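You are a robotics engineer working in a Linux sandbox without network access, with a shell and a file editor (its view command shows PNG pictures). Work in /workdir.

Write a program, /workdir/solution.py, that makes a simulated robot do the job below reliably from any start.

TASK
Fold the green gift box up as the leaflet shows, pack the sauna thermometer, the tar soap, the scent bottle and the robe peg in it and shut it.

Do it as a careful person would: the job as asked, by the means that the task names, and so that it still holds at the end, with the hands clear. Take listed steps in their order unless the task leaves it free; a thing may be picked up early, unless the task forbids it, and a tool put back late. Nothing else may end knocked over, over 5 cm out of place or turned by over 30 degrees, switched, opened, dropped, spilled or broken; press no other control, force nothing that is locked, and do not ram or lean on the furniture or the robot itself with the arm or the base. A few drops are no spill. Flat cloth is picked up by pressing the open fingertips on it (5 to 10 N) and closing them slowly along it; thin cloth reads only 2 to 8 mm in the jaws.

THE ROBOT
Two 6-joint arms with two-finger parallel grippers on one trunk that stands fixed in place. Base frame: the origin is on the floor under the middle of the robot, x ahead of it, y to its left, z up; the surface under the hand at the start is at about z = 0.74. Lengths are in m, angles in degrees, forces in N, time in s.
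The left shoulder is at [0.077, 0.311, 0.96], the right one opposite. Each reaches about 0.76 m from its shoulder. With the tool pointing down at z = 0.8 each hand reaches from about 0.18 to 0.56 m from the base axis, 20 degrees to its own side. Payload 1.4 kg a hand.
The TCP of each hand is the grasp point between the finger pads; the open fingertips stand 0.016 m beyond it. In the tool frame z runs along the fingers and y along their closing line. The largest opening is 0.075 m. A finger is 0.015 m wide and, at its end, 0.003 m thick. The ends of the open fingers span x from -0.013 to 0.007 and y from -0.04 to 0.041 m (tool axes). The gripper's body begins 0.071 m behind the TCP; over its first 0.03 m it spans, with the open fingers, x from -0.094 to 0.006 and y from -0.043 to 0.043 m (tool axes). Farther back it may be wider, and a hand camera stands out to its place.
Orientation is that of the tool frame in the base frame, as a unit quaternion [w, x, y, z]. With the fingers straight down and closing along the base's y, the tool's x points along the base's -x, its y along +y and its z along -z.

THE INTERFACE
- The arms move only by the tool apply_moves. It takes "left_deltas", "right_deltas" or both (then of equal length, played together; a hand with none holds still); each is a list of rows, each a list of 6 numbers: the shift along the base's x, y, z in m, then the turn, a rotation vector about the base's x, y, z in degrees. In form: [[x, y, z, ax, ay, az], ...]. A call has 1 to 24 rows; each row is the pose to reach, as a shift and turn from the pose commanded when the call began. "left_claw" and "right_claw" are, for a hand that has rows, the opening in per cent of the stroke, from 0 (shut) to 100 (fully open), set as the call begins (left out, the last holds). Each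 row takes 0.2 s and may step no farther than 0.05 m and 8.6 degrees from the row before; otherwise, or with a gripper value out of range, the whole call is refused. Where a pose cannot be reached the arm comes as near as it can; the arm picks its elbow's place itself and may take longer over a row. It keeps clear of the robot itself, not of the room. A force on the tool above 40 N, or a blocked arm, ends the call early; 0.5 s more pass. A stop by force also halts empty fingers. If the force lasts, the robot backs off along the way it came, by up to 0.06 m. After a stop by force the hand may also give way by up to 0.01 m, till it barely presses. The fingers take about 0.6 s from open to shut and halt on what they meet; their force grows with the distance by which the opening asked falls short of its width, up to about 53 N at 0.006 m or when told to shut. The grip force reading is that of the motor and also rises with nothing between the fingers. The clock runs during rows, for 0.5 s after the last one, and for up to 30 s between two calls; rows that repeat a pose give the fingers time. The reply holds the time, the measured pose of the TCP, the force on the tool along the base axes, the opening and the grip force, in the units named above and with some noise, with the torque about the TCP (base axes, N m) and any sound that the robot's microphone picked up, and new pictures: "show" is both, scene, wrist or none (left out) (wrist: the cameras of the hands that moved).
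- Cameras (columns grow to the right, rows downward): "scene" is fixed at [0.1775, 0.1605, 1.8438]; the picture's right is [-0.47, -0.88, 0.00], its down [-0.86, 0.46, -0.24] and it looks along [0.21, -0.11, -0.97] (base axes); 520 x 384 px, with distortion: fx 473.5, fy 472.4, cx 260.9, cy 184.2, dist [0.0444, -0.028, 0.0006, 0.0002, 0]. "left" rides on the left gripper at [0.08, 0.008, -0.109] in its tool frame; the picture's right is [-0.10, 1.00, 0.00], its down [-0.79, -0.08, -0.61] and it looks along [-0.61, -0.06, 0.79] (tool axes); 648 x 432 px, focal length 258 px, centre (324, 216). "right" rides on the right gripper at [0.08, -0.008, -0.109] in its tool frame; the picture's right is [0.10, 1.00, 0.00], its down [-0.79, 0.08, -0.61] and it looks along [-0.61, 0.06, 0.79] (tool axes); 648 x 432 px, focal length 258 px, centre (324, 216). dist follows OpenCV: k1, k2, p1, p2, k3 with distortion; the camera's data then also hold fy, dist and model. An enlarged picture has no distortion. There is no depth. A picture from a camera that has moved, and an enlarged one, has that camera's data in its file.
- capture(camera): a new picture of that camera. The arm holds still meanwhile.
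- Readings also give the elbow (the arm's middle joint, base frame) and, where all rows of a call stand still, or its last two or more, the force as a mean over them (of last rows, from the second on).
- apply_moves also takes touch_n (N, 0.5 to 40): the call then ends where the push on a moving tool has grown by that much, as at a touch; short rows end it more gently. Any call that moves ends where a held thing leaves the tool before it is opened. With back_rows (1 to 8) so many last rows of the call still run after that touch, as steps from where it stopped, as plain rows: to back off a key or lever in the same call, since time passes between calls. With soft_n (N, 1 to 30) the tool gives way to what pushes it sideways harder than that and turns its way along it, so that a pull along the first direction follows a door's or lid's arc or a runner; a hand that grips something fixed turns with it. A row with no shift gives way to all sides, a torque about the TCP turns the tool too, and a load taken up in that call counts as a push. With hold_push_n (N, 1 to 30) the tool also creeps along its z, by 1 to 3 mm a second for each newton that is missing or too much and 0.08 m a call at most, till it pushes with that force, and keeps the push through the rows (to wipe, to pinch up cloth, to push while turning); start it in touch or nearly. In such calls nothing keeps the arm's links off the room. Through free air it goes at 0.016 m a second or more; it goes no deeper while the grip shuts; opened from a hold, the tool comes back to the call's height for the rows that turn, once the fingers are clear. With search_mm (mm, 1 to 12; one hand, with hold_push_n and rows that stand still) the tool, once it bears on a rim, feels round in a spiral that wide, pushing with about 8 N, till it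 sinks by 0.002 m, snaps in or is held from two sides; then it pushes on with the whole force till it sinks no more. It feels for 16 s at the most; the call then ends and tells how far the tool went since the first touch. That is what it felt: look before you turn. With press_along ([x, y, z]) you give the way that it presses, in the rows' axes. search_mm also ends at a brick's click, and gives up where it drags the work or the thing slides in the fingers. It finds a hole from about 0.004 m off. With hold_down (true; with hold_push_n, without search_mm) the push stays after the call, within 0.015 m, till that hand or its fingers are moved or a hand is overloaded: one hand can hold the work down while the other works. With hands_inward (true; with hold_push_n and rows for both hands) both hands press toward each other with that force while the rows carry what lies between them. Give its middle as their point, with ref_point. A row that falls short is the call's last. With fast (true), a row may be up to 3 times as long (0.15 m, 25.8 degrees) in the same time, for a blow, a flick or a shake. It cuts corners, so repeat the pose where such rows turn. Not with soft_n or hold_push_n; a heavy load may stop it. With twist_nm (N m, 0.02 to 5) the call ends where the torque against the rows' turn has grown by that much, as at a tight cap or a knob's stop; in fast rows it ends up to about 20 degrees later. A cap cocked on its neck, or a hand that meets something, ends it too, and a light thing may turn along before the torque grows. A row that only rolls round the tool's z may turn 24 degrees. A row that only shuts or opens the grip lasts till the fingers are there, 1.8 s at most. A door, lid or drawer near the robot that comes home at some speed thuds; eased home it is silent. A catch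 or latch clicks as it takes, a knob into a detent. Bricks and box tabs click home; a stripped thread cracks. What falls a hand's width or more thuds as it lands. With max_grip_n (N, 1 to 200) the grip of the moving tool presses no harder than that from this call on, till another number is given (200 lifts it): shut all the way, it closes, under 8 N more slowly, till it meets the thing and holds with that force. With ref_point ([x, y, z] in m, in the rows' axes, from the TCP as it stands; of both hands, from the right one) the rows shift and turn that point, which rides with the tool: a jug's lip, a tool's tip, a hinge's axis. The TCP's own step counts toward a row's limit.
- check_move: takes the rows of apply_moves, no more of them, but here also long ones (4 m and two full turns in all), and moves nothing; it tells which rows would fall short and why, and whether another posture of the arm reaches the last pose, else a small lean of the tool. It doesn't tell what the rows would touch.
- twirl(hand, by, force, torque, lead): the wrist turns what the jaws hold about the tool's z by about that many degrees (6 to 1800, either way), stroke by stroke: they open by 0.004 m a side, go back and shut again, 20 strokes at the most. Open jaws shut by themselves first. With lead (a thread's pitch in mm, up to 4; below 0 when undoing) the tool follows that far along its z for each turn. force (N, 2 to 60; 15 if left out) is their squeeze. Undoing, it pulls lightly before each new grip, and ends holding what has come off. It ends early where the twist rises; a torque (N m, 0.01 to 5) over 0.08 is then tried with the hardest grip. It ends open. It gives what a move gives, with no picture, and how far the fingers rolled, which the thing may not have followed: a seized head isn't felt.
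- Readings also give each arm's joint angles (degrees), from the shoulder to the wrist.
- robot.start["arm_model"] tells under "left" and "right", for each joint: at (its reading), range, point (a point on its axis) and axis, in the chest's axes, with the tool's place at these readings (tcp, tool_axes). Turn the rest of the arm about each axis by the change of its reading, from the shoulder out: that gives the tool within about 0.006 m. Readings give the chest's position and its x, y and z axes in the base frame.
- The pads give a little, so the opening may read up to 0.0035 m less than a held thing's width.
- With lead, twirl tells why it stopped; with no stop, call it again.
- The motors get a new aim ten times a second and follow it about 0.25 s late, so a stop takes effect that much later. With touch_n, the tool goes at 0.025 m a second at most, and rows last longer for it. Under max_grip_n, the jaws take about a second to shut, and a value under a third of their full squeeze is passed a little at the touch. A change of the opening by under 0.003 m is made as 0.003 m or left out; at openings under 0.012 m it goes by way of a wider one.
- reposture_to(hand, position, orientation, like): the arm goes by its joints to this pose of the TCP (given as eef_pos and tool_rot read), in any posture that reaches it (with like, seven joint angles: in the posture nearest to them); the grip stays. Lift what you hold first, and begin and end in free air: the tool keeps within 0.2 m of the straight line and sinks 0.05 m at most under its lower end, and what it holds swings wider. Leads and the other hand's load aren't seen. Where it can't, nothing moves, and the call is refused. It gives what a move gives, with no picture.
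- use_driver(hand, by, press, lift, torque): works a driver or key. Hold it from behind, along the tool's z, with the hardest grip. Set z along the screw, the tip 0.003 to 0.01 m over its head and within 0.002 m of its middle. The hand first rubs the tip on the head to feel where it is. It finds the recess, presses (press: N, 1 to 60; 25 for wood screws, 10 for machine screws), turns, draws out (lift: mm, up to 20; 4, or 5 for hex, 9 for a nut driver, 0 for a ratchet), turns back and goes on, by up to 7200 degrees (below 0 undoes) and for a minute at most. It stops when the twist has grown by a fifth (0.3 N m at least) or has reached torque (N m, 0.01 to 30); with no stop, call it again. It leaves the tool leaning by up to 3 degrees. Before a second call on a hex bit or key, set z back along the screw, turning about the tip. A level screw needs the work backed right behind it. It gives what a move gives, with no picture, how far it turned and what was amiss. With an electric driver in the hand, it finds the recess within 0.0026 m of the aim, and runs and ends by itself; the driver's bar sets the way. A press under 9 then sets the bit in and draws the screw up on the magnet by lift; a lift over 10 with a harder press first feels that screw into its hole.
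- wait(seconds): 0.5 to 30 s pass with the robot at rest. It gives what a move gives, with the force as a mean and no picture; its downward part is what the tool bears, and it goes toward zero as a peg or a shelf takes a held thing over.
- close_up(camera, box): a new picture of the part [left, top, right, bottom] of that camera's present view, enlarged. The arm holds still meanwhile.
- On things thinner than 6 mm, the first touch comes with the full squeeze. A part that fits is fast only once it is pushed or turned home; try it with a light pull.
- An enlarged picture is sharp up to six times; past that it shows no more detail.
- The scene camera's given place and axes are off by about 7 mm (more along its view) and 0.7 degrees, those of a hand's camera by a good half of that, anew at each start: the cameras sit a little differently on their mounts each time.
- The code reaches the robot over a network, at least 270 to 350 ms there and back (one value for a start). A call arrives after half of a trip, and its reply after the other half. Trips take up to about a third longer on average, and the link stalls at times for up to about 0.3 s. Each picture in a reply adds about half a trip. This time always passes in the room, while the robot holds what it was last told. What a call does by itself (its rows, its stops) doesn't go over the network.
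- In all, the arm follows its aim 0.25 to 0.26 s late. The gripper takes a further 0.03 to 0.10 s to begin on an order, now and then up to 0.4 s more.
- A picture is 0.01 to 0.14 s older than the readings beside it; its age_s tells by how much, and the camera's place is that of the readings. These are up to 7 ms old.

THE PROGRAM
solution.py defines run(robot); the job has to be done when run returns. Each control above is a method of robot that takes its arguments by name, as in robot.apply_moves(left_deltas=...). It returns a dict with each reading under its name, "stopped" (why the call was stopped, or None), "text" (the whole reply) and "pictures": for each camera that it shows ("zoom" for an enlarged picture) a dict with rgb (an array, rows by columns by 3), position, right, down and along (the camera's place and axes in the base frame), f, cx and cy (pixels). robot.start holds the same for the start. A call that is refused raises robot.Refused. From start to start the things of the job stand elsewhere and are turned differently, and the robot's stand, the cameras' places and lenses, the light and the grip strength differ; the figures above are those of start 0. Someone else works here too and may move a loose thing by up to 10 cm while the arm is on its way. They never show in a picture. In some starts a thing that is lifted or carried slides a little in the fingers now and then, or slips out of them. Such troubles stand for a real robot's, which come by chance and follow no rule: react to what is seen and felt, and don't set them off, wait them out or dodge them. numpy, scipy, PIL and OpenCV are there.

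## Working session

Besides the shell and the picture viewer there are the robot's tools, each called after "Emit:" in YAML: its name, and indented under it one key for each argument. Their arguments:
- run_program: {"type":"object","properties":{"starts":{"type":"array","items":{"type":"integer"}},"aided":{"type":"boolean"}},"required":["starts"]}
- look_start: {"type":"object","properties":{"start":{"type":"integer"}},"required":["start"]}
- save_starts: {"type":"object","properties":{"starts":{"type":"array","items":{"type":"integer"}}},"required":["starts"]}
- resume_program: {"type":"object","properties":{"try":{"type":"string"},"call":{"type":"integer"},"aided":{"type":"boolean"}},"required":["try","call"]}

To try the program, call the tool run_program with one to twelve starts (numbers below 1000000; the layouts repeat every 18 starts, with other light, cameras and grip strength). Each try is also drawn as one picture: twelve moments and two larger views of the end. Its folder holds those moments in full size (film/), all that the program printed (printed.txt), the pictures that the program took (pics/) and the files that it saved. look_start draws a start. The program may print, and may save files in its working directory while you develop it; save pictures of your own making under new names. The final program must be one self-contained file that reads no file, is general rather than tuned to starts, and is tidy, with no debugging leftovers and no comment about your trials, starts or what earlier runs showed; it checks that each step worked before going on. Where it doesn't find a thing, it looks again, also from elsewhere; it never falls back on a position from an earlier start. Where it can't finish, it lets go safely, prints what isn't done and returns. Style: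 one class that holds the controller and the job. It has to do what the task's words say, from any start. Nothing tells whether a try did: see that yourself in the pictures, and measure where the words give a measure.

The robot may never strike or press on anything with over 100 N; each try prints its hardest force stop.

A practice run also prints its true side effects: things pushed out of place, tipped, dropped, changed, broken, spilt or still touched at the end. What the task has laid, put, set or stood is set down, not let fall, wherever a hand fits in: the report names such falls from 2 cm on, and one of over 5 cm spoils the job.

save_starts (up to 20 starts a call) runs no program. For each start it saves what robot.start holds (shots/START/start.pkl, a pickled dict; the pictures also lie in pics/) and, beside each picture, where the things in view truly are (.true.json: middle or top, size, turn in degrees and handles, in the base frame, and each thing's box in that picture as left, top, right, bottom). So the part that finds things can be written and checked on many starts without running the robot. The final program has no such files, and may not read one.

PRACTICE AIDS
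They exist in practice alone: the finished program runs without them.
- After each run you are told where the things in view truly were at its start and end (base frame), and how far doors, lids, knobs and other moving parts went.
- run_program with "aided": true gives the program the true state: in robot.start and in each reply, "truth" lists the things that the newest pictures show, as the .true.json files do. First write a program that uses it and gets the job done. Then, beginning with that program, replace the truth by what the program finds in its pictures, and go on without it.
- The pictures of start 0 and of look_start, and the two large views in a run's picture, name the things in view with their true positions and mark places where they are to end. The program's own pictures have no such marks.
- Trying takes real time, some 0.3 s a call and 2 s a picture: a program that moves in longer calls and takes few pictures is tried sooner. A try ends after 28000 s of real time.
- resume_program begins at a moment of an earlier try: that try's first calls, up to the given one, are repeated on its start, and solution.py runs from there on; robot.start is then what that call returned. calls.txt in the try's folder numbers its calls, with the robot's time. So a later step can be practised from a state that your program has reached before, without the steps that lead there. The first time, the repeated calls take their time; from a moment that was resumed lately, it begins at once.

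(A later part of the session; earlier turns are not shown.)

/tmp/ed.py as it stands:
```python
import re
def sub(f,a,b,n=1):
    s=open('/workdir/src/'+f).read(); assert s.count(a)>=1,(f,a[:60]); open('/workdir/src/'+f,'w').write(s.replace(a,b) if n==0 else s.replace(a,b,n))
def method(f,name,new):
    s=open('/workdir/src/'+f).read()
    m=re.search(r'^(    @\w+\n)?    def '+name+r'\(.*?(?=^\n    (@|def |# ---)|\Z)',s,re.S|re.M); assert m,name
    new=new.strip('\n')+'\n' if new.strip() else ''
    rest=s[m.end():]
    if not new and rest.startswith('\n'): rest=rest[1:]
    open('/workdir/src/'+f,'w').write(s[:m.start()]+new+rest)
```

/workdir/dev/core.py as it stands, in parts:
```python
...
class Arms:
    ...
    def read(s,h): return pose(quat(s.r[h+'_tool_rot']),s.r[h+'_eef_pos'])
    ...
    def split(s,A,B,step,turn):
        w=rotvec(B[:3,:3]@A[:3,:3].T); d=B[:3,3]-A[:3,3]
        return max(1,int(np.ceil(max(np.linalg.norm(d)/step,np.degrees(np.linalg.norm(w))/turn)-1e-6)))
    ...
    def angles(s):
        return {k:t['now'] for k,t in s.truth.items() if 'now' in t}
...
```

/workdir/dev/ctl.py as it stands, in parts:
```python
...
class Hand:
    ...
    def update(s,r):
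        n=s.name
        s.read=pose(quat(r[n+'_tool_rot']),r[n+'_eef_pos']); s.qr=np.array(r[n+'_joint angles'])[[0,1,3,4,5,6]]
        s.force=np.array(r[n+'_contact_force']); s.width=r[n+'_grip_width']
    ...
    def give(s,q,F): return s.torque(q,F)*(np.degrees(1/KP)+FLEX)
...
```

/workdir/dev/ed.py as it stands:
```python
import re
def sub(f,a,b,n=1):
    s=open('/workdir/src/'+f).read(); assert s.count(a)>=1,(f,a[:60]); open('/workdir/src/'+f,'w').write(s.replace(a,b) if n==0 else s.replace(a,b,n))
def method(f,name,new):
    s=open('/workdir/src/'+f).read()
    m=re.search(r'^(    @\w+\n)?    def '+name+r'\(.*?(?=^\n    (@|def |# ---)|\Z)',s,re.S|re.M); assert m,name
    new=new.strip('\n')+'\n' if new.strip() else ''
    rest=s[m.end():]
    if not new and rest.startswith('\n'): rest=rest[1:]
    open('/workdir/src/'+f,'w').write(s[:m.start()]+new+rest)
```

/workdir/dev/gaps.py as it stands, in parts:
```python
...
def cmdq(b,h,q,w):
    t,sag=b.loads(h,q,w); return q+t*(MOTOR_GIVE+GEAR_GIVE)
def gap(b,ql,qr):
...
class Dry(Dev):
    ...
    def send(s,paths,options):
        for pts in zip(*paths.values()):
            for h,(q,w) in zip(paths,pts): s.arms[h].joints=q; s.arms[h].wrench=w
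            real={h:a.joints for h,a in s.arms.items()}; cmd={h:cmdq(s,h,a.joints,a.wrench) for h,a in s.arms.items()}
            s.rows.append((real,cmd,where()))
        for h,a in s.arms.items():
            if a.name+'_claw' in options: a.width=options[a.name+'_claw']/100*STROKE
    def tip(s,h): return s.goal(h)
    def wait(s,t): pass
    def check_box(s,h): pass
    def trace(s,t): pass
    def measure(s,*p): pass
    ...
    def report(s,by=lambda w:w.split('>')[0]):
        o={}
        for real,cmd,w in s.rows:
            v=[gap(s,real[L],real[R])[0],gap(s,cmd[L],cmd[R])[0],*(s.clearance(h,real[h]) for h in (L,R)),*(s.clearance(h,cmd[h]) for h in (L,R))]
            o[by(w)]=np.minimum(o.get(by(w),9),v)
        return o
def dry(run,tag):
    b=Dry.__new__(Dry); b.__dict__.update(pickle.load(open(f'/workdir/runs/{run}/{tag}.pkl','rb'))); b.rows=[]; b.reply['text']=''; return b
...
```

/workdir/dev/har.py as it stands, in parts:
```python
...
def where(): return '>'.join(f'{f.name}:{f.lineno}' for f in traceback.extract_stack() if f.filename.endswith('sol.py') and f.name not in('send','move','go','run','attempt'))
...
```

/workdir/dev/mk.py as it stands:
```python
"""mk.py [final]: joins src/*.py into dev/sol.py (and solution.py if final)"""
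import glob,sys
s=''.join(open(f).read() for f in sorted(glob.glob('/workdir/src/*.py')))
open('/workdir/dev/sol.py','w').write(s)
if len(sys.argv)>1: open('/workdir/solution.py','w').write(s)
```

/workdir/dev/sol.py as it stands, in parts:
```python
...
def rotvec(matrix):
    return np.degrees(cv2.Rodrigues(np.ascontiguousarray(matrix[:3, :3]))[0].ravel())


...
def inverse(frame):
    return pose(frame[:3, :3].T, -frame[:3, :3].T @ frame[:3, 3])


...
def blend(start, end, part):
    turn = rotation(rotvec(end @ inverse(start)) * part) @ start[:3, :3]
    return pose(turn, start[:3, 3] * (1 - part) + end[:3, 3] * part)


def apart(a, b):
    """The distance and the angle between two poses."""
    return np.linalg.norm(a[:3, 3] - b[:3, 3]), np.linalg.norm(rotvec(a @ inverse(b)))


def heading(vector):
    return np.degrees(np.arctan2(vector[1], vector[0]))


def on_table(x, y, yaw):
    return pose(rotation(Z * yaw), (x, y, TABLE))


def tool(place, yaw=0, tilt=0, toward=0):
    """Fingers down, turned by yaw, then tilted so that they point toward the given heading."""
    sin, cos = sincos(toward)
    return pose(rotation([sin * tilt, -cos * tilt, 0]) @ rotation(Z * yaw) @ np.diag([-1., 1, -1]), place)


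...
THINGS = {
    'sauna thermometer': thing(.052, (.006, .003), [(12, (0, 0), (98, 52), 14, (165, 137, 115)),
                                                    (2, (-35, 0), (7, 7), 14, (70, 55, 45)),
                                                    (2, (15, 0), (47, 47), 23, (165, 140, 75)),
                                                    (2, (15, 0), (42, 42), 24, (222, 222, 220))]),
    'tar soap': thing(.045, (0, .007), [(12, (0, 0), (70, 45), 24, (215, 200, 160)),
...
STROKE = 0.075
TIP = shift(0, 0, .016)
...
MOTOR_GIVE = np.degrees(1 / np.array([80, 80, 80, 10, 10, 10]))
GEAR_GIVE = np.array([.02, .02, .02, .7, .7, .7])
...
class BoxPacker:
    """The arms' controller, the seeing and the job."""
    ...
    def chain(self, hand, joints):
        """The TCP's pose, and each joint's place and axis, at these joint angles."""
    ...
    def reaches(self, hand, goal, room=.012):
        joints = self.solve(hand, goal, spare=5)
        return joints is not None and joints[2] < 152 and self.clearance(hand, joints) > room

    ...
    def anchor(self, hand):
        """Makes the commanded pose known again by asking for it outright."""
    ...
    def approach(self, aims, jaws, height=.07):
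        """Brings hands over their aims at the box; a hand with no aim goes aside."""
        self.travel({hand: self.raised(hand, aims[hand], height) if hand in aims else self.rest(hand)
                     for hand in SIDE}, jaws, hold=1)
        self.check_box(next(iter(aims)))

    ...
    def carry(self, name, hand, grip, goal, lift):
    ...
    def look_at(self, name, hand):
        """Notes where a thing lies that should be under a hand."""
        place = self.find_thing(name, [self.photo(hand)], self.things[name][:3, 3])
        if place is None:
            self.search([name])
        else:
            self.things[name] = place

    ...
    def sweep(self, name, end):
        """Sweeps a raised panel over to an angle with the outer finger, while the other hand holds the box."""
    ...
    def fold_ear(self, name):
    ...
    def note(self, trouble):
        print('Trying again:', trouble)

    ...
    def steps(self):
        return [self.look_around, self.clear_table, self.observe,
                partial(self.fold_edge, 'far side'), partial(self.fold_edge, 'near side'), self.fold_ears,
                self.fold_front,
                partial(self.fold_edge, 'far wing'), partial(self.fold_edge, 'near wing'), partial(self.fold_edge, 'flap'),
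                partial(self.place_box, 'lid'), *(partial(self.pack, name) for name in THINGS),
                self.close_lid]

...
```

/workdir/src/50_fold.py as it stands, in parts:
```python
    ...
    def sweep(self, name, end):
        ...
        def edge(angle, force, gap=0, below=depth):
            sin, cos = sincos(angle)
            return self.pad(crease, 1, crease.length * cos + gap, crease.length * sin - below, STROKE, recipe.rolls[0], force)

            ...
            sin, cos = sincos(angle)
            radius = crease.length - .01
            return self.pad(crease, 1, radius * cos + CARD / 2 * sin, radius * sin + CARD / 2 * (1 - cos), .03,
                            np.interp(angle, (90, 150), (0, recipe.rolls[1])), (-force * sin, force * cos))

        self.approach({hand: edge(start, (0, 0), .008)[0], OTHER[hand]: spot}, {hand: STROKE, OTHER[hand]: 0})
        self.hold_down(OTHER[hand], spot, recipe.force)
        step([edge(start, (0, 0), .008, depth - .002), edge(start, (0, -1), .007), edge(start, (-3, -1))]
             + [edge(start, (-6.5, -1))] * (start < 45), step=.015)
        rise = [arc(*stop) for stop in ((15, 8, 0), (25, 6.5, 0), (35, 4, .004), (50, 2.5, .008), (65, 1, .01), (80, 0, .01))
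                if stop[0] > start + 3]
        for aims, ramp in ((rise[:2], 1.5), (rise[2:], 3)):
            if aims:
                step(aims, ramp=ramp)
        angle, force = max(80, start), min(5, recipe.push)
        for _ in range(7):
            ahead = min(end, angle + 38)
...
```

Emit:
run_program:
  starts: [1,2,3,14]
  aided: true

```text
start 1: the program ran to its end; ended at 392 s after 170 calls; force stops 0; side effects: wj box is still touched; picture: runs/096_start1/film.png
truly, at the start (base frame, m): green gift box middle [0.334, -0.017, 0.741], turned -4.0 degrees; sauna thermometer middle [0.341, 0.368, 0.752], turned 136.0 degrees; green gift box inside top [0.334, -0.016, 0.743], turned -4.0 degrees; tar soap middle [0.502, 0.288, 0.752], turned 4.0 degrees; scent bottle middle [0.358, -0.509, 0.752], turned -128.0 degrees; robe peg middle [0.424, -0.341, 0.755], turned -98.0 degrees; green gift box wall top middle [0.325, -0.15, 0.741], turned to -0.0 degrees (shut 90.0, open 0.0); green gift box inner wall middle [0.324, -0.177, 0.741], turned to 0.0 degrees (shut 90.0, open 0.0); green gift box back wall middle [0.34, 0.088, 0.741], turned to -0.0 degrees (shut 90.0, open 0.0); green gift box front wall middle [0.327, -0.123, 0.741], turned to -0.0 degrees (shut 90.0, open 0.0); green gift box lid middle [0.346, 0.189, 0.741], turned to 0.0 degrees (shut 90.0, open 0.0); green gift box right front ear middle [0.452, -0.132, 0.741], turned to -0.0 degrees (shut 90.0, open 0.0); green gift box left back ear middle [0.215, 0.095, 0.741], turned to 0.0 degrees (shut 90.0, open 0.0); green gift box left lid wing middle [0.231, 0.199, 0.741], turned to 0.0 degrees (shut 90.0, open 0.0); green gift box right back ear middle [0.465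, 0.08, 0.741], turned to 0.0 degrees (shut 90.0, open 0.0); green gift box right lid wing middle [0.462, 0.185, 0.741], turned to 0.0 degrees (shut 90.0, open 0.0)
truly, at the end (base frame, m): green gift box middle [0.372, -0.048, 0.741], turned -8.0 degrees; sauna thermometer middle [0.349, 0.419, 0.752], turned -156.0 degrees; green gift box inside top [0.372, -0.046, 0.743], turned -8.0 degrees; tar soap middle [0.442, 0.42, 0.752], turned 20.0 degrees; robe peg middle [0.44, -0.412, 0.755], turned -113.0 degrees; green gift box back wall middle [0.386, 0.057, 0.741], turned to 0.1 degrees (shut 90.0, open 0.0); green gift box right side middle [0.496, -0.065, 0.746], turned to 11.3 degrees (shut 90.0, open 0.0); green gift box right front ear middle [0.481, -0.171, 0.746], turned to 0.0 degrees (shut 90.0, open 0.0); green gift box left side middle [0.247, -0.031, 0.741], turned to 0.0 degrees (shut 90.0, open 0.0); green gift box front wall middle [0.357, -0.153, 0.742], turned to 0.4 degrees (shut 90.0, open 0.0); green gift box left back ear middle [0.261, 0.073, 0.742], turned to 0.2 degrees (shut 90.0, open 0.0); green gift box wall top middle [0.354, -0.18, 0.742], turned to -0.1 degrees (shut 90.0, open 0.0); green gift box right back ear middle [0.51, 0.04, 0.746], turned to 0.2 degrees (shut 90.0, open 0.0); green gift box left front ear middle [0.233, -0.137, 0.742], turned to 0.0 degrees (shut 90.0, open 0.0); green gift box inner wall middle [0.35, -0.206, 0.742], turned to 0.1 degrees (shut 90.0, open 0.0); green gift box lid middle [0.399, 0.157, 0.741], turned to -0.0 degrees (shut 90.0, open 0.0)
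truly, parts that move: green gift box wall top turns from 90 (shut) to 0 (open) degrees: -0 at the start, -0.1 to -0 on the way, -0.1 at the end; green gift box inner wall turns from 90 (shut) to 0 (open) degrees: 0 at the start, 0 to 0.1 on the way, 0.1 at the end; green gift box back wall turns from 90 (shut) to 0 (open) degrees: -0 at the start, -0.1 to 0.1 on the way, 0.1 at the end; green gift box front wall turns from 90 (shut) to 0 (open) degrees: -0 at the start, -0 to 0.4 on the way, 0.4 at the end; green gift box lid turns from 90 (shut) to 0 (open) degrees: 0 at the start, 0 to 0 on the way, -0 at the end; green gift box right front ear turns from 90 (shut) to 0 (open) degrees: -0 at the start, -0 to -0 on the way, 0 at the end; green gift box left back ear turns from 90 (shut) to 0 (open) degrees: 0 at the start, 0 to 0.2 on the way, 0.2 at the end; green gift box left lid wing turns from 90 (shut) to 0 (open) degrees: 0 at the start, 0 to 0.1 on the way, 0.1 at the end
TypeError: can't multiply sequence by non-int of type 'numpy.bool'

start 2: the program ran to its end; ended at 292 s after 119 calls; force stops 0; side effects: wj box is still touched; picture: runs/096_start2/film.png
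truly, at the start (base frame, m): green gift box middle [0.35, 0.085, 0.741], turned 165.0 degrees; sauna thermometer middle [0.409, 0.457, 0.752], turned -136.0 degrees; green gift box inside top [0.349, 0.083, 0.743], turned 165.0 degrees; tar soap middle [0.53, 0.381, 0.752], turned 133.0 degrees; scent bottle middle [0.516, -0.092, 0.752], turned -89.0 degrees; robe peg middle [0.389, -0.323, 0.755], turned -73.0 degrees; green gift box lid flap middle [0.273, -0.207, 0.741], turned to 0.0 degrees (shut 90.0, open 0.0); green gift box left lid wing middle [0.408, -0.147, 0.741], turned to 0.0 degrees (shut 90.0, open 0.0); green gift box lid middle [0.297, -0.115, 0.741], turned to 0.0 degrees (shut 90.0, open 0.0); green gift box right front ear middle [0.255, 0.221, 0.741], turned to -0.0 degrees (shut 90.0, open 0.0); green gift box inner wall middle [0.39, 0.24, 0.741], turned to -0.0 degrees (shut 90.0, open 0.0); green gift box right lid wing middle [0.185, -0.088, 0.741], turned to 0.0 degrees (shut 90.0, open 0.0); green gift box wall top middle [0.383, 0.214, 0.741], turned to -0.0 degrees (shut 90.0, open 0.0); green gift box front wall middle [0.376, 0.187, 0.741], turned to -0.0 degrees (shut 90.0, open 0.0); green gift box left back ear middle [0.444, -0.049, 0.741], turned to 0.0 degrees (shut 90.0, open 0.0); green gift box back wall middle [0.323, -0.017, 0.741], turned to -0.0 degrees (shut 90.0, open 0.0)
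truly, at the end (base frame, m): green gift box middle [0.378, 0.035, 0.741], turned -173.0 degrees; sauna thermometer middle [0.409, 0.457, 0.752], turned -136.0 degrees; green gift box inside top [0.378, 0.034, 0.743], turned -173.0 degrees; tar soap middle [0.53, 0.381, 0.752], turned 133.0 degrees; scent bottle middle [0.32, -0.509, 0.752], turned 138.0 degrees; robe peg middle [0.395, -0.407, 0.755], turned -63.0 degrees; green gift box back wall middle [0.391, -0.07, 0.741], turned to 0.1 degrees (shut 90.0, open 0.0); green gift box left side middle [0.502, 0.051, 0.747], turned to 12.5 degrees (shut 90.0, open 0.0); green gift box left front ear middle [0.489, 0.157, 0.747], turned to 0.1 degrees (shut 90.0, open 0.0); green gift box right side middle [0.253, 0.02, 0.741], turned to 0.0 degrees (shut 90.0, open 0.0); green gift box front wall middle [0.365, 0.14, 0.742], turned to 0.3 degrees (shut 90.0, open 0.0); green gift box right back ear middle [0.266, -0.085, 0.741], turned to 0.1 degrees (shut 90.0, open 0.0); green gift box wall top middle [0.362, 0.167, 0.742], turned to -0.1 degrees (shut 90.0, open 0.0); green gift box left back ear middle [0.515, -0.054, 0.747], turned to 0.0 degrees (shut 90.0, open 0.0); green gift box right front ear middle [0.24, 0.126, 0.742], turned to 0.1 degrees (shut 90.0, open 0.0); leaflet middle [0.685, 0.108, 0.873], turned -87.0 degrees
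truly, parts that move: green gift box lid flap turns from 90 (shut) to 0 (open) degrees: 0 at the start, 0 to 0.1 on the way, 0.1 at the end; green gift box left lid wing turns from 90 (shut) to 0 (open) degrees: 0 at the start, 0 to 0.1 on the way, 0.1 at the end; green gift box lid turns from 90 (shut) to 0 (open) degrees: 0 at the start, 0 to 0 on the way, 0 at the end; green gift box right front ear turns from 90 (shut) to 0 (open) degrees: -0 at the start, -0 to 0.1 on the way, 0.1 at the end; green gift box inner wall turns from 90 (shut) to 0 (open) degrees: -0 at the start, -0 to 0.2 on the way, 0.1 at the end; green gift box right lid wing turns from 90 (shut) to 0 (open) degrees: 0 at the start, 0 to 0.1 on the way, 0.1 at the end; green gift box wall top turns from 90 (shut) to 0 (open) degrees: -0 at the start, -0.2 to -0 on the way, -0.1 at the end; green gift box front wall turns from 90 (shut) to 0 (open) degrees: -0 at the start, -0 to 0.4 on the way, 0.3 at the end
TypeError: can't multiply sequence by non-int of type 'numpy.bool'

start 3: the program ran to its end; ended at 340 s after 142 calls; force stops 0; side effects: wj box is still touched; picture: runs/096_start3/film.png
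truly, at the start (base frame, m): green gift box middle [0.283, 0.065, 0.741], turned 171.0 degrees; sauna thermometer middle [0.444, 0.355, 0.752], turned -81.0 degrees; green gift box inside top [0.283, 0.063, 0.743], turned 171.0 degrees; tar soap middle [0.264, 0.345, 0.752], turned 167.0 degrees; scent bottle middle [0.508, -0.36, 0.752], turned 28.0 degrees; robe peg middle [0.347, -0.393, 0.755], turned -178.0 degrees; green gift box front wall middle [0.299, 0.169, 0.741], turned to -0.0 degrees (shut 90.0, open 0.0); green gift box wall top middle [0.303, 0.196, 0.741], turned to -0.0 degrees (shut 90.0, open 0.0); green gift box inner wall middle [0.307, 0.223, 0.741], turned to -0.0 degrees (shut 90.0, open 0.0); green gift box left front ear middle [0.423, 0.152, 0.741], turned to -0.0 degrees (shut 90.0, open 0.0); green gift box left side middle [0.407, 0.046, 0.741], turned to 0.0 degrees (shut 90.0, open 0.0); green gift box right front ear middle [0.175, 0.19, 0.741], turned to -0.0 degrees (shut 90.0, open 0.0); green gift box right side middle [0.159, 0.083, 0.741], turned to 0.0 degrees (shut 90.0, open 0.0); green gift box back wall middle [0.267, -0.04, 0.741], turned to -0.0 degrees (shut 90.0, open 0.0); green gift box left back ear middle [0.391, -0.058, 0.741], turned to 0.0 degrees (shut 90.0, open 0.0); green gift box lid flap middle [0.238, -0.234, 0.741], turned to 0.0 degrees (shut 90.0, open 0.0)
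truly, at the end (base frame, m): green gift box middle [0.338, -0.006, 0.741], turned -169.0 degrees; green gift box inside top [0.339, -0.007, 0.743], turned -169.0 degrees; tar soap middle [0.312, 0.473, 0.752], turned -142.0 degrees; scent bottle middle [0.381, -0.558, 0.752], turned -40.0 degrees; robe peg middle [0.34, -0.438, 0.755], turned -174.0 degrees; green gift box back wall middle [0.359, -0.109, 0.741], turned to 0.1 degrees (shut 90.0, open 0.0); green gift box left side middle [0.461, 0.018, 0.746], turned to 10.4 degrees (shut 90.0, open 0.0); green gift box left front ear middle [0.441, 0.124, 0.746], turned to 0.0 degrees (shut 90.0, open 0.0); green gift box right side middle [0.215, -0.03, 0.741], turned to 0.0 degrees (shut 90.0, open 0.0); green gift box front wall middle [0.318, 0.098, 0.742], turned to 0.2 degrees (shut 90.0, open 0.0); green gift box right back ear middle [0.236, -0.133, 0.742], turned to 0.3 degrees (shut 90.0, open 0.0); green gift box wall top middle [0.313, 0.125, 0.742], turned to -0.1 degrees (shut 90.0, open 0.0); green gift box left back ear middle [0.481, -0.085, 0.746], turned to 0.0 degrees (shut 90.0, open 0.0); green gift box right front ear middle [0.195, 0.076, 0.742], turned to 0.0 degrees (shut 90.0, open 0.0); leaflet middle [0.604, -0.034, 0.873], turned -82.0 degrees; green gift box lid middle [0.378, -0.208, 0.741], turned to -0.1 degrees (shut 90.0, open 0.0)
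truly, parts that move: green gift box front wall turns from 90 (shut) to 0 (open) degrees: -0 at the start, -0 to 0.2 on the way, 0.2 at the end; green gift box wall top turns from 90 (shut) to 0 (open) degrees: -0 at the start, -0.2 to -0 on the way, -0.1 at the end; green gift box inner wall turns from 90 (shut) to 0 (open) degrees: -0 at the start, -0 to 0.3 on the way, 0.1 at the end; green gift box left front ear turns from 90 (shut) to 0 (open) degrees: -0 at the start, -0 to -0 on the way, 0 at the end; green gift box left side turns from 90 (shut) to 0 (open) degrees: 0 at the start, 0 to 10.4 on the way, 10.4 at the end; green gift box right front ear turns from 90 (shut) to 0 (open) degrees: -0 at the start, -0 to -0 on the way, 0 at the end; green gift box right side turns from 90 (shut) to 0 (open) degrees: 0 at the start, 0 to 0 on the way, 0 at the end; green gift box back wall turns from 90 (shut) to 0 (open) degrees: -0 at the start, -0.1 to 0.1 on the way, 0.1 at the end
TypeError: can't multiply sequence by non-int of type 'numpy.bool'

start 14: the program ran to its end; ended at 249 s after 98 calls; force stops 0; side effects: wj box is still touched; picture: runs/096_start14/film.png
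truly, at the start (base frame, m): green gift box middle [0.365, -0.029, 0.741], turned -174.0 degrees; sauna thermometer middle [0.694, 0.162, 0.752], turned 120.0 degrees; green gift box inside top [0.365, -0.031, 0.743], turned -174.0 degrees; tar soap middle [0.257, 0.306, 0.752], turned -16.0 degrees; scent bottle middle [0.486, -0.429, 0.752], turned 154.0 degrees; robe peg middle [0.285, -0.439, 0.755], turned 101.0 degrees; green gift box right front ear middle [0.229, 0.064, 0.742], turned to 0.0 degrees (shut 90.0, open 0.0); green gift box right back ear middle [0.251, -0.147, 0.741], turned to 0.0 degrees (shut 90.0, open 0.0); green gift box front wall middle [0.354, 0.076, 0.742], turned to 0.0 degrees (shut 90.0, open 0.0); green gift box wall top middle [0.351, 0.103, 0.742], turned to 0.0 degrees (shut 90.0, open 0.0); green gift box right lid wing middle [0.272, -0.25, 0.741], turned to 0.0 degrees (shut 90.0, open 0.0); green gift box inner wall middle [0.348, 0.13, 0.742], turned to 0.0 degrees (shut 90.0, open 0.0); green gift box right side middle [0.24, -0.042, 0.741], turned to 0.0 degrees (shut 90.0, open 0.0); green gift box back wall middle [0.376, -0.134, 0.741], turned to 0.0 degrees (shut 90.0, open 0.0); green gift box lid middle [0.386, -0.234, 0.742], turned to -0.0 degrees (shut 90.0, open 0.0); green gift box lid flap middle [0.396, -0.33, 0.742], turned to 0.0 degrees (shut 90.0, open 0.0)
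truly, at the end (base frame, m): green gift box middle [0.364, 0.025, 0.741], turned -175.0 degrees; sauna thermometer middle [0.694, 0.162, 0.752], turned 120.0 degrees; green gift box inside top [0.364, 0.023, 0.743], turned -175.0 degrees; tar soap middle [0.33, 0.416, 0.752], turned 24.0 degrees; scent bottle middle [0.486, -0.429, 0.752], turned 154.0 degrees; robe peg middle [0.285, -0.439, 0.755], turned 101.0 degrees; green gift box back wall middle [0.373, -0.08, 0.741], turned to 0.1 degrees (shut 90.0, open 0.0); green gift box left side middle [0.489, 0.036, 0.746], turned to 11.3 degrees (shut 90.0, open 0.0); green gift box left front ear middle [0.479, 0.143, 0.746], turned to 0.3 degrees (shut 90.0, open 0.0); green gift box right side middle [0.239, 0.015, 0.741], turned to 0.1 degrees (shut 90.0, open 0.0); green gift box front wall middle [0.355, 0.131, 0.742], turned to 0.1 degrees (shut 90.0, open 0.0); green gift box right back ear middle [0.247, -0.09, 0.742], turned to 0.1 degrees (shut 90.0, open 0.0); green gift box wall top middle [0.353, 0.158, 0.742], turned to -0.1 degrees (shut 90.0, open 0.0); green gift box left back ear middle [0.497, -0.069, 0.746], turned to 0.0 degrees (shut 90.0, open 0.0); green gift box right front ear middle [0.23, 0.122, 0.742], turned to 0.0 degrees (shut 90.0, open 0.0); green gift box lid middle [0.381, -0.18, 0.741], turned to -0.1 degrees (shut 90.0, open 0.0)
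truly, parts that move: green gift box right front ear turns from 90 (shut) to 0 (open) degrees: 0 at the start, 0 to 0 on the way, 0 at the end; green gift box right back ear turns from 90 (shut) to 0 (open) degrees: 0 at the start, 0 to 0.1 on the way, 0.1 at the end; green gift box front wall turns from 90 (shut) to 0 (open) degrees: 0 at the start, -0.1 to 0.1 on the way, 0.1 at the end; green gift box wall top turns from 90 (shut) to 0 (open) degrees: 0 at the start, -0.1 to 0 on the way, -0.1 at the end; green gift box right lid wing turns from 90 (shut) to 0 (open) degrees: 0 at the start, 0 to 0.1 on the way, 0.1 at the end; green gift box inner wall turns from 90 (shut) to 0 (open) degrees: 0 at the start, 0 to 0.2 on the way, 0.1 at the end; green gift box right side turns from 90 (shut) to 0 (open) degrees: 0 at the start, 0 to 0.1 on the way, 0.1 at the end; green gift box back wall turns from 90 (shut) to 0 (open) degrees: 0 at the start, 0 to 0.1 on the way, 0.1 at the end
TypeError: can't multiply sequence by non-int of type 'numpy.bool'
```

```bash
cd /workdir; N=45 W=150 tools/lg
```

```text
== 096_start1
[82 174s] cal 19 9 [ 12.4 107.6 130.5]
[82 174s] cal 20 20 [2.3 4.3 4.4]
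[82 174s] cal 20 20 [2.3 4.3 4.4]
[82 174s] thing ometer 8 0.87 err 1,3,1 at 0.33,-0.38 tilt 0
[82 174s] thing r soap 8 0.91 err -0,-3,0 at 0.49,-0.31 tilt 0
[82 174s] thing bottle 8 0.77 err 8,1,1 at 0.38,0.50 tilt 0
[82 174s] thing be peg 8 0.90 err 5,3,-96 at 0.44,0.33 tilt 0
[84 207s] thing ometer 1 0.86 err -1,2,-0 at 0.33,-0.38 tilt 0
[94 227s] thing ometer 1 0.89 err -3,4,2 at 0.34,-0.44 tilt 0
[96 233s] thing be peg 1 0.91 err 4,-1,-96 at 0.44,0.33 tilt 0
[106 252s] thing be peg 1 0.94 err 5,-1,-111 at 0.46,0.40 tilt 0
[108 256s] thing r soap 1 0.86 err -0,-3,1 at 0.49,-0.31 tilt 0
[112 269s] TEXT ['stopped in row 11 (left hand): the held thing left the tool; the commanded pose is now the measured one'] rows 20 clear_table:1244>b
[112 269s] TROUBLE stopped in row 11 (left hand): the held thing left the tool; the commanded pose is now the measured one | bring:1221>carry:1187>tra
[121 283s] thing r soap 1 0.50 
[133 303s] thing r soap 8 0.87 err 0,-5,1 at 0.43,-0.44 tilt 0
[135 314s] thing r soap 1 0.82 err -0,-3,-0 at 0.43,-0.44 tilt 0
[138 323s] TEXT ['stopped in row 3 (left hand): the held thing left the tool; the commanded pose is now the measured one'] rows 3 clear_table:1244>bri
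[138 323s] TROUBLE stopped in row 3 (left hand): the held thing left the tool; the commanded pose is now the measured one | bring:1221>carry:1186>send
[148 339s] seen 0.338,0.003,181 e-1,-0,0.1 
[156 357s] seen 0.374,0.031,186 e-1,-0,0.1 
[166 380s] seen 0.376,0.032,185 e-1,1,-0.0 fs=11
TypeError: can't multiply sequence by non-int of type 'numpy.bool'
s0@82 s1@145 s2@148 end@170 
== 096_start14
[61 137s] cal 20 20 [2.3 4.4 5.1]
[61 137s] cal 20 20 [2.4 4.5 5.1]
[61 137s] cal 20 20 [2.3 4.5 5.1]
[61 137s] thing ometer 8 0.78 err 22,7,1 at 0.68,0.18 tilt 0
[61 137s] thing r soap 8 0.78 err -9,5,1 at 0.25,0.32 tilt 0
[61 137s] thing bottle 8 0.83 err 4,8,0 at 0.49,-0.43 tilt 0
[61 137s] thing be peg 8 0.93 err -3,2,-101 at 0.29,-0.44 tilt 0
[63 170s] thing r soap 1 0.78 err -5,2,-1 at 0.25,0.31 tilt 0
[73 189s] thing r soap 1 0.80 err -5,7,-0 at 0.32,0.42 tilt 0
[76 196s] seen 0.368,-0.026,186 e-1,0,-0.2 
[84 215s] seen 0.365,0.028,185 e-1,-0,-0.2 
[94 237s] seen 0.367,0.028,185 e-1,1,-0.2 fs=11
TypeError: can't multiply sequence by non-int of type 'numpy.bool'
s0@61 s1@73 s2@76 end@98 
== 096_start2
[61 137s] cal 20 20 [2.8 4.9 5.6]
[61 137s] cal 20 20 [2.8 4.9 5.6]
[61 137s] cal 20 20 [2.7 4.9 5.6]
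[61 137s] thing ometer 8 0.87 err -3,-8,0 at 0.41,0.46 tilt 0
[61 137s] thing r soap 8 0.89 err 12,3,-1 at 0.52,0.38 tilt 0
[61 137s] thing bottle 8 0.74 err 4,-2,-1 at 0.51,-0.11 tilt 0
[61 137s] thing be peg 8 0.92 err 5,0,74 at 0.38,-0.34 tilt 0
[63 170s] thing be peg 1 0.93 err 3,2,74 at 0.38,-0.33 tilt 0
[73 188s] thing be peg 1 0.95 err 4,1,64 at 0.38,-0.42 tilt 0
[75 193s] thing bottle 1 0.82 err -0,4,2 at 0.51,-0.10 tilt 0
[86 216s] thing bottle 1 0.85 err -1,2,-0 at 0.30,-0.52 tilt 0
[89 222s] seen 0.346,0.077,164 e-0,-1,0.1 
[97 241s] seen 0.371,0.039,180 e-1,-0,0.1 
[105 257s] seen 0.372,0.027,186 e-1,-0,0.1 
[115 279s] seen 0.373,0.027,186 e-1,0,-0.1 fs=12
TypeError: can't multiply sequence by non-int of type 'numpy.bool'
s0@61 s1@86 s2@89 end@119 
== 096_start3
[61 137s] cal 18 13 [  2.9 113.4 129. ]
[61 137s] cal 20 20 [3.  4.3 4.7]
[61 137s] cal 20 20 [3.  4.4 4.7]
[61 137s] thing ometer 8 0.85 err -9,-2,-1 at 0.44,0.37 tilt 0
[61 137s] thing r soap 8 0.80 err 4,-5,1 at 0.26,0.36 tilt 0
[61 137s] thing bottle 8 0.78 err -6,-5,-1 at 0.50,-0.36 tilt 0
[61 137s] thing be peg 8 0.92 err 1,6,178 at 0.35,-0.39 tilt 0
[63 170s] thing be peg 1 0.90 err 0,6,178 at 0.35,-0.39 tilt 0
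[73 187s] thing be peg 1 0.91 err 2,7,174 at 0.34,-0.44 tilt 0
[75 192s] thing bottle 1 0.86 err -2,-4,-1 at 0.51,-0.36 tilt 0
[85 211s] thing bottle 1 0.85 err 3,-7,0 at 0.38,-0.56 tilt 0
[87 218s] thing ometer 1 0.84 err -8,-0,-1 at 0.44,0.37 tilt 0
[97 239s] thing ometer 1 0.88 err -3,-6,0 at 0.44,0.42 tilt 0
[99 243s] thing r soap 1 0.80 err 3,-4,-0 at 0.26,0.35 tilt 0
[109 262s] thing r soap 1 0.85 err -0,-7,-1 at 0.30,0.48 tilt 0
[112 269s] seen 0.279,0.068,172 e-1,0,0.1 
[120 288s] seen 0.315,0.022,186 e-1,1,0.1 
[128 306s] seen 0.333,-0.002,192 e-1,1,0.1 
[138 328s] seen 0.335,-0.002,191 e-1,1,0.0 fs=10
TypeError: can't multiply sequence by non-int of type 'numpy.bool'
s0@61 s1@109 s2@112 end@142 
```

```bash
cd /workdir; cat > /tmp/e.py <<'E'
from ed import *
sub('50_fold.py',"""+ [edge(start, (-6.5, -1))] * (start < 45), step=.015)""","""+ ([edge(start, (-6.5, -1))] if start < 45 else []), step=.015)""")
s=open('/workdir/dev/gaps.py').read()
s=s.replace("    def check_box(s,h): pass\n","    def check_box(s,*h): pass\n    def look_at(s,*a): pass\n    def anchor(s,h): pass\n    def note(s,t): print('  TROUBLE',t,'>'.join(f'{f.name}:{f.lineno}' for f in traceback.extract_tb(t.__traceback__)))\n    def approach(s,*a,**k): BoxPacker.approach(s,*a,**k)\n    def carry(s,name,hand,*a):\n        s.held=THINGS[name].width; BoxPacker.carry(s,name,hand,*a); s.held=0\n    held=0\n")
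s=s.replace("a.width=options[a.name+'_claw']/100*STROKE","a.width=max(s.held,options[a.name+'_claw']/100*STROKE)")
s+='''
def smoke(run,tag,limit=.012):
    b=dry(run,tag); print('==',run,{k:(*v[:2,3].round(3),round(heading(v[:,0]))) for k,v in b.stations.items()})
    sl=b.slide_blank
    def slide(t): sl(t); b.box=blend(b.box,t,1) if apart(b.box,t)[0]<.05 else b.box
    b.slide_blank=slide
    for i,step in enumerate(b.steps()):
        if i<b.step: continue
        b.rows=[]
        try: step()
        except Exception as e: print('  step',i,'FAILED',traceback.format_exc()[-600:]); break
        b.rows=b.rows[::2]
        for k,v in b.report(lambda w:'>'.join([x for x in w.split('>') if not x.startswith(('achieve','<lam','fold_edge','fold:','act','step','travel'))][:2])).items():
            if v.min()<limit: print('  step',i,k,(v*1000).round())
'''
open('/workdir/dev/gaps.py','w').write(s)
E
tools/py /tmp/e.py; python3 dev/mk.py; cat > /tmp/t.py <<'E'
from gaps import *
for r in (1,3,14): smoke(f'096_start{r}','s2',.006)
E
time tools/py /tmp/t.py
```

```text
== 096_start1 {'far side': ((0.371), (0.029), -175), 'near side': ((0.379), (0.046), 173), 'tray': ((0.378), (0.005), 180), 'far wing': ((0.35), (0.2), 180), 'near wing': ((0.38), (0.23), 175), 'lid': ((0.35), (0.0), 180)}
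  step 3 sweep:1345 [ 25.  -6.  82. 117. 113.  97.]
  step 3 sweep:1355 [ 26.   0.  67. 117.  67. 101.]
== 096_start3 {'far side': ((0.331), (-0.001), -169), 'near side': ((0.359), (0.056), 179), 'tray': ((0.368), (-0.025), 180), 'far wing': ((0.35), (0.2), 177), 'near wing': ((0.37), (0.23), 172), 'lid': ((0.35), (0.0), 180)}
  step 3 nip:1291 [344. 344.   6. 158. -14. 158.]
  step 3 nip:1292 [359. 371.   9. 158. -12. 158.]
  step 3 nip:1295 [322. 342.  17. 158.  -3. 158.]
  step 3 sweep:1345 [25.  2. 63. 82. 78. 58.]
  step 4 nip:1291 [213. 213. 159.  14. 159.   1.]
  step 4 nip:1292 [224. 249. 159.  17. 159.   4.]
  step 4 sweep:1335 [66. 45.  3. 22.  3. 21.]
  TROUBLE a pose is out of the left hand's reach achieve:1651><lambda>:1425>fold_ear:1400>go:549>move:516
  TROUBLE a pose is out of the left hand's reach achieve:1651><lambda>:1425>fold_ear:1400>go:549>move:516
  TROUBLE a pose is out of the left hand's reach achieve:1651><lambda>:1425>fold_ear:1400>go:549>move:516
  TROUBLE a pose is out of the left hand's reach achieve:1651><lambda>:1425>fold_ear:1400>go:549>move:516
  TROUBLE a pose is out of the left hand's reach achieve:1651><lambda>:1425>fold_ear:1400>go:549>move:516
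  step 5 FAILED (most recent call last):
  File "/workdir/dev/gaps.py", line 83, in smoke
    try: step()
         ~~~~^^
  File "/workdir/dev/sol.py", line 1425, in fold_ears
    self.achieve(f'the {name} is not folded in', lambda: (self.place_box('tray'), self.fold_ear(name)),
    ~~~~~~~~~~~~^^^^^^^^^^^^^^^^^^^^^^^^^^^^^^^^^^^^^^^^^^^^^^^^^^^^^^^^^^^^^^^^^^^^^^^^^^^^^^^^^^^^^^^
                 lambda: self.angles[name] > 78)
                 ^^^^^^^^^^^^^^^^^^^^^^^^^^^^^^^
  File "/workdir/dev/sol.py", line 1658, in achieve
    raise Unfinished(failure)
sol.Unfinished: the near front ear is not folded in

== 096_start14 {'far side': ((0.366), (0.029), -175), 'near side': ((0.379), (0.046), 173), 'tray': ((0.378), (0.005), 180), 'far wing': ((0.35), (0.2), 180), 'near wing': ((0.38), (0.23), 175), 'lid': ((0.35), (0.0), 180)}
  step 3 sweep:1345 [ 20. -11.  96. 113. 124.  93.]
  step 3 sweep:1355 [ 20.  -5.  82. 113.  82.  97.]
  step 5 fold_ears:1425>:1425 [36. 55.  6. -2.  6. -2.]
  step 9 sweep:1341 [  3.  24.  96.  89.  75. 100.]
  step 9 sweep:1345 [  5.  12.  96. 100.  81. 105.]
  step 9 sweep:1355 [ 4. 20. 96. 92. 84. 92.]
real	0m10.265s
user	0m10.060s
sys	0m0.322s
```

```bash
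cd /workdir; cat > /tmp/t.py <<'E'
from gaps import *
def ranges(b,h):
    q=np.array([r[0][h] for r in b.rows if 'travel' not in r[2]]); c=np.array([r[1][h] for r in b.rows if 'travel' not in r[2]]); lim=b.arms[h].limits
    return np.minimum(np.minimum(q,c).min(0)-lim[:,0],lim[:,1]-np.maximum(q,c).max(0)).round().astype(int)
for box in ((.378,.005,180),(.368,-.005,180),(.368,-.015,180),(.368,-.025,180),(.358,.005,180),(.348,.005,180),(.348,.025,180)):
    print(box)
    for name in EARS:
        b=dry('096_start3','s2'); b.leaflet=None; b.box=on_table(*box); b.angles.update(SIDES_UP); b.angles[name]=-35
        try: b.fold_ear(name); v=np.min(list(b.report().values()),0); print('  ',name,ranges(b,L),ranges(b,R),(v*1000).round().astype(int))
        except RuntimeError as e: print('  ',name,e)
b=dry('096_start3','s2'); print(b.leaflet, b.arms[L].offset)
for r,t in (('083_start0','s3'),('096_start14','s2'),('096_start2','s2')):
    b=dry(r,t); b.box=b.stations['far side']; b.angles['far side']=12; b.sweep('far side',160); print(r,b.box[:2,3],(np.min(list(b.report().values()),0)*1000).round())
E
time tools/py /tmp/t.py
```

```text
(0.378, 0.005, 180)
   near front ear [135 93 26 49 82 10] [155 75 69 38 87 100] [116 127 13 75 13 75]
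   far front ear a pose is out of the left hand's reach
   near back ear [154 84 53 48 69 48] [133 91 28 49 81 13] [82 82 115 10 115 10]
   far back ear [154 84 53 48 69 48] [143 50 39 20 80 17] [46 69 115 75 115 75]
(0.368, -0.005, 180)
   near front ear [131 93 26 50 81 7] [156 77 65 39 87 101] [116 126 10 75 10 75]
   far front ear a pose is out of the left hand's reach
   near back ear [152 85 51 49 69 50] [133 93 25 50 81 13] [82 82 115 6 115 6]
   far back ear [152 85 51 49 69 50] [143 55 49 25 80 17] [46 69 115 75 115 75]
(0.368, -0.015, 180)
   near front ear a pose is out of the left hand's reach
   far front ear a pose is out of the left hand's reach
   near back ear [150 85 52 50 70 52] [135 91 24 51 82 15] [82 82 115 6 115 6]
   far back ear [150 85 52 50 70 52] [145 55 50 26 81 18] [46 69 115 75 115 75]
(0.368, -0.025, 180)
   near front ear a pose is out of the left hand's reach
   far front ear a pose is out of the left hand's reach
   near back ear [149 84 53 50 70 54] [137 90 22 51 81 16] [82 82 115 6 115 6]
   far back ear [149 84 53 50 70 54] [146 56 52 26 80 19] [46 69 115 75 115 75]
(0.358, 0.005, 180)
   near front ear [132 90 22 50 81 8] [154 78 63 40 87 100] [116 126 0 75 0 75]
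   far front ear a pose is out of the left hand's reach
   near back ear [153 87 48 50 69 49] [130 92 25 51 81 11] [82 82 115 1 111 1]
   far back ear [153 87 48 50 69 49] [141 57 53 27 80 15] [46 69 115 75 111 75]
(0.348, 0.005, 180)
   near front ear a pose is out of the left hand's reach
   far front ear a pose is out of the left hand's reach
   near back ear [152 89 45 51 69 50] [128 91 23 51 80 9] [82 82 114 -9 101 -9]
   far back ear [152 89 45 51 69 50] [141 59 58 30 80 14] [46 69 114 75 101 75]
(0.348, 0.025, 180)
   near front ear [134 86 18 50 82 10] [151 78 62 40 86 96] [116 127 -10 75 -10 75]
   far front ear a pose is out of the left hand's reach
   near back ear [156 90 44 50 69 46] [125 93 26 51 80 7] [82 82 114 -9 102 -9]
   far back ear [156 90 44 50 69 46] [138 57 54 28 79 12] [46 69 114 75 102 75]
[[ 0.8754 -0.1305  0.4655  0.5   ]
 [ 0.1152  0.9914  0.0613 -0.028 ]
 [-0.4695  0.      0.8829  0.74  ]
 [ 0.      0.      0.      1.    ]] [-0.0013  0.0687 -0.3278  1.8533  3.0291 -4.776 ]
083_start0 [0.371 0.029] [ 20.  -5.  71. 117.  71.  77.]
096_start14 [0.366 0.029] [ 14. -10.  43. 113.  43.  73.]
096_start2 [0.371 0.029] [20. -5. 48. 94. 48. 77.]
real	0m5.648s
user	0m4.042s
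sys	0m1.725s
```

```bash
cd /workdir; cat > /tmp/e.py <<'E'
from ed import *
method('20_arms.py','solve','''
    def solve(self, hand, goal, joints=None, spare=2, give=12):
        """The joint angles that bring the hand to a pose, or None; at a joint's limit it may be turned off by give."""
        arm = self.arms[hand]
        goal = inverse(arm.base) @ goal
        joints = arm.home if joints is None else joints
        low, high = (arm.limits + arm.offset[:, None] + [spare, -spare]).T
        for _ in range(40):
            tcp, points, axes = self.chain(hand, joints)
            tip = tcp @ TIP
            error = np.r_[goal[:3, 3] - tip[:3, 3], .04 * np.radians(rotvec(goal @ inverse(tip)))]
            slopes = np.c_[np.cross(axes, tip[:3, 3] - points), .04 * axes]
            slopes *= np.where(slopes @ error > 0, joints < high, joints > low)[:, None]
            step = np.degrees(np.linalg.solve(slopes @ slopes.T + 5e-5 * np.eye(6), slopes @ error))
            if np.abs(step).max() < .005:
                break
            joints = np.clip(joints + step * min(1, 20 / np.abs(step).max()), low, high)
        return joints if (np.array(apart(tip, goal)) < (.002, give + .1)).all() else None
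''')
sub('20_arms.py',"joints = self.solve(hand, goal, spare=5)","joints = self.solve(hand, goal, spare=5, give=0)")
s=open('/workdir/dev/gaps.py').read()
s=s.replace("return q+t*(MOTOR_GIVE+GEAR_GIVE)","return q-b.arms[h].offset+t*(MOTOR_GIVE+GEAR_GIVE)-sag")
s=s.replace("if not x.startswith(('achieve','<lam','fold_edge','fold:','act','step','travel'))][:2]","if not x.startswith(('achieve','lam','<lam',':','fold_edge','fold:','fold_ears','act','step','travel','close_lid','fold_front','place_box')) and x and '<' not in x][:2]")
open('/workdir/dev/gaps.py','w').write(s)
E
cp dev/sol.py /tmp/old_sol.py; tools/py /tmp/e.py; python3 dev/mk.py; cat > /tmp/t.py <<'E'
from gaps import *
import time,importlib.util
sp=importlib.util.spec_from_file_location('old','/tmp/old_sol.py'); old=importlib.util.module_from_spec(sp); sp.loader.exec_module(old)
b=dry('096_start3','s2'); rng=np.random.default_rng(0); n=np.zeros((2,2),int); T=[0,0]; dif=0; soft=0
for i in range(600):
    g=tool(rng.uniform([.2,-.1,.74],[.6,.6,.95]),rng.uniform(-140,100),rng.uniform(0,40),rng.uniform(0,360))
    t=time.time(); a=old.BoxPacker.solve(b,L,g); T[0]+=time.time()-t; t=time.time(); c=b.solve(L,g,give=0); T[1]+=time.time()-t
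    n[int(a is None),int(c is None)]+=1
    if a is not None and c is not None: dif+=np.abs(a-c).max()>1
    if c is None: soft+=b.solve(L,g) is not None
print(n,T,dif,soft)
for r in (1,2,3,14): smoke(f'096_start{r}','s2',.006)
E
time tools/py /tmp/t.py
```

```text
[[355 0]
 [1 244]] [1.3781518936157227, 0.9907853603363037] 0 78
== 096_start1 {'far side': ((0.371), (0.029), -175), 'near side': ((0.379), (0.046), 173), 'tray': ((0.378), (0.005), 180), 'far wing': ((0.35), (0.2), 180), 'near wing': ((0.38), (0.23), 175), 'lid': ((0.35), (0.0), 180)}
  step 3 sweep:1347 [ 25.  -3.  82. 117. 114. 103.]
  step 3 sweep:1357 [ 26.  -1.  67. 117.  69. 107.]
  step 5 fold_ear:1401 [167. 161.  10.   9.   5.  21.]
  step 8 nip:1293 [194. 187. 160.  27. 144.   4.]
== 096_start2 {'far side': ((0.371), (0.029), -175), 'near side': ((0.379), (0.046), 173), 'tray': ((0.378), (0.005), 180), 'far wing': ((0.35), (0.2), 180), 'near wing': ((0.38), (0.23), 175), 'lid': ((0.35), (0.0), 180)}
  step 3 sweep:1347 [ 22.  -3.  99. 117. 129. 103.]
  step 3 sweep:1357 [ 22.   2.  84. 117.  82. 106.]
== 096_start3 {'far side': ((0.331), (-0.001), -169), 'near side': ((0.359), (0.056), 179), 'tray': ((0.368), (-0.025), 180), 'far wing': ((0.35), (0.2), 177), 'near wing': ((0.37), (0.23), 172), 'lid': ((0.35), (0.0), 180)}
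  step 3 nip:1293 [344. 337.   6. 158. -15. 158.]
  step 3 nip:1294 [359. 371.   9. 158. -12. 158.]
  step 3 nip:1297 [322. 343.  17. 158.  -4. 158.]
  step 3 sweep:1347 [25. -1. 63. 82. 77. 65.]
  step 4 nip:1293 [213. 211. 159.  14. 164.   1.]
  step 4 nip:1294 [224. 243. 159.  17. 164.   4.]
  step 4 sweep:1337 [66. 42.  3. 21.  2. 19.]
  step 5 fold_ear:1399>approach:1120 [159. 151. -19.   7. -23.   7.]
  step 5 fold_ear:1400>hold_down:1304 [180. 173. -19.   7. -23.   7.]
  step 5 fold_ear:1401 [170. 165. -46. -20. -49. -20.]
  step 5 fold_ear:1402 [ 47.  81. -28.  -1. -30.   0.]
  step 7 nip:1293 [294. 286.   5. 158.  -1. 158.]
  step 7 nip:1294 [308. 329.   8. 158.   5. 158.]
  step 8 nip:1293 [194. 192. 159.  10. 164.   3.]
  step 8 sweep:1337 [51. 72. -1. 66. -2. 30.]
== 096_start14 {'far side': ((0.366), (0.029), -175), 'near side': ((0.379), (0.046), 173), 'tray': ((0.378), (0.005), 180), 'far wing': ((0.35), (0.2), 180), 'near wing': ((0.38), (0.23), 175), 'lid': ((0.35), (0.0), 180)}
  step 3 sweep:1347 [ 20. -15.  96. 113. 126.  92.]
  step 3 sweep:1357 [ 20.  -7.  82. 113.  83.  96.]
  step 5 fold_ear:1401 [159. 159.   6.  -2.   4.  -0.]
  step 9 sweep:1343 [  3.  21.  96.  89.  75. 101.]
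  step 9 sweep:1347 [  5.  12.  96. 100.  81. 107.]
  step 9 sweep:1357 [ 4. 21. 96. 92. 84. 95.]
real	0m24.177s
user	0m23.690s
sys	0m0.573s
```

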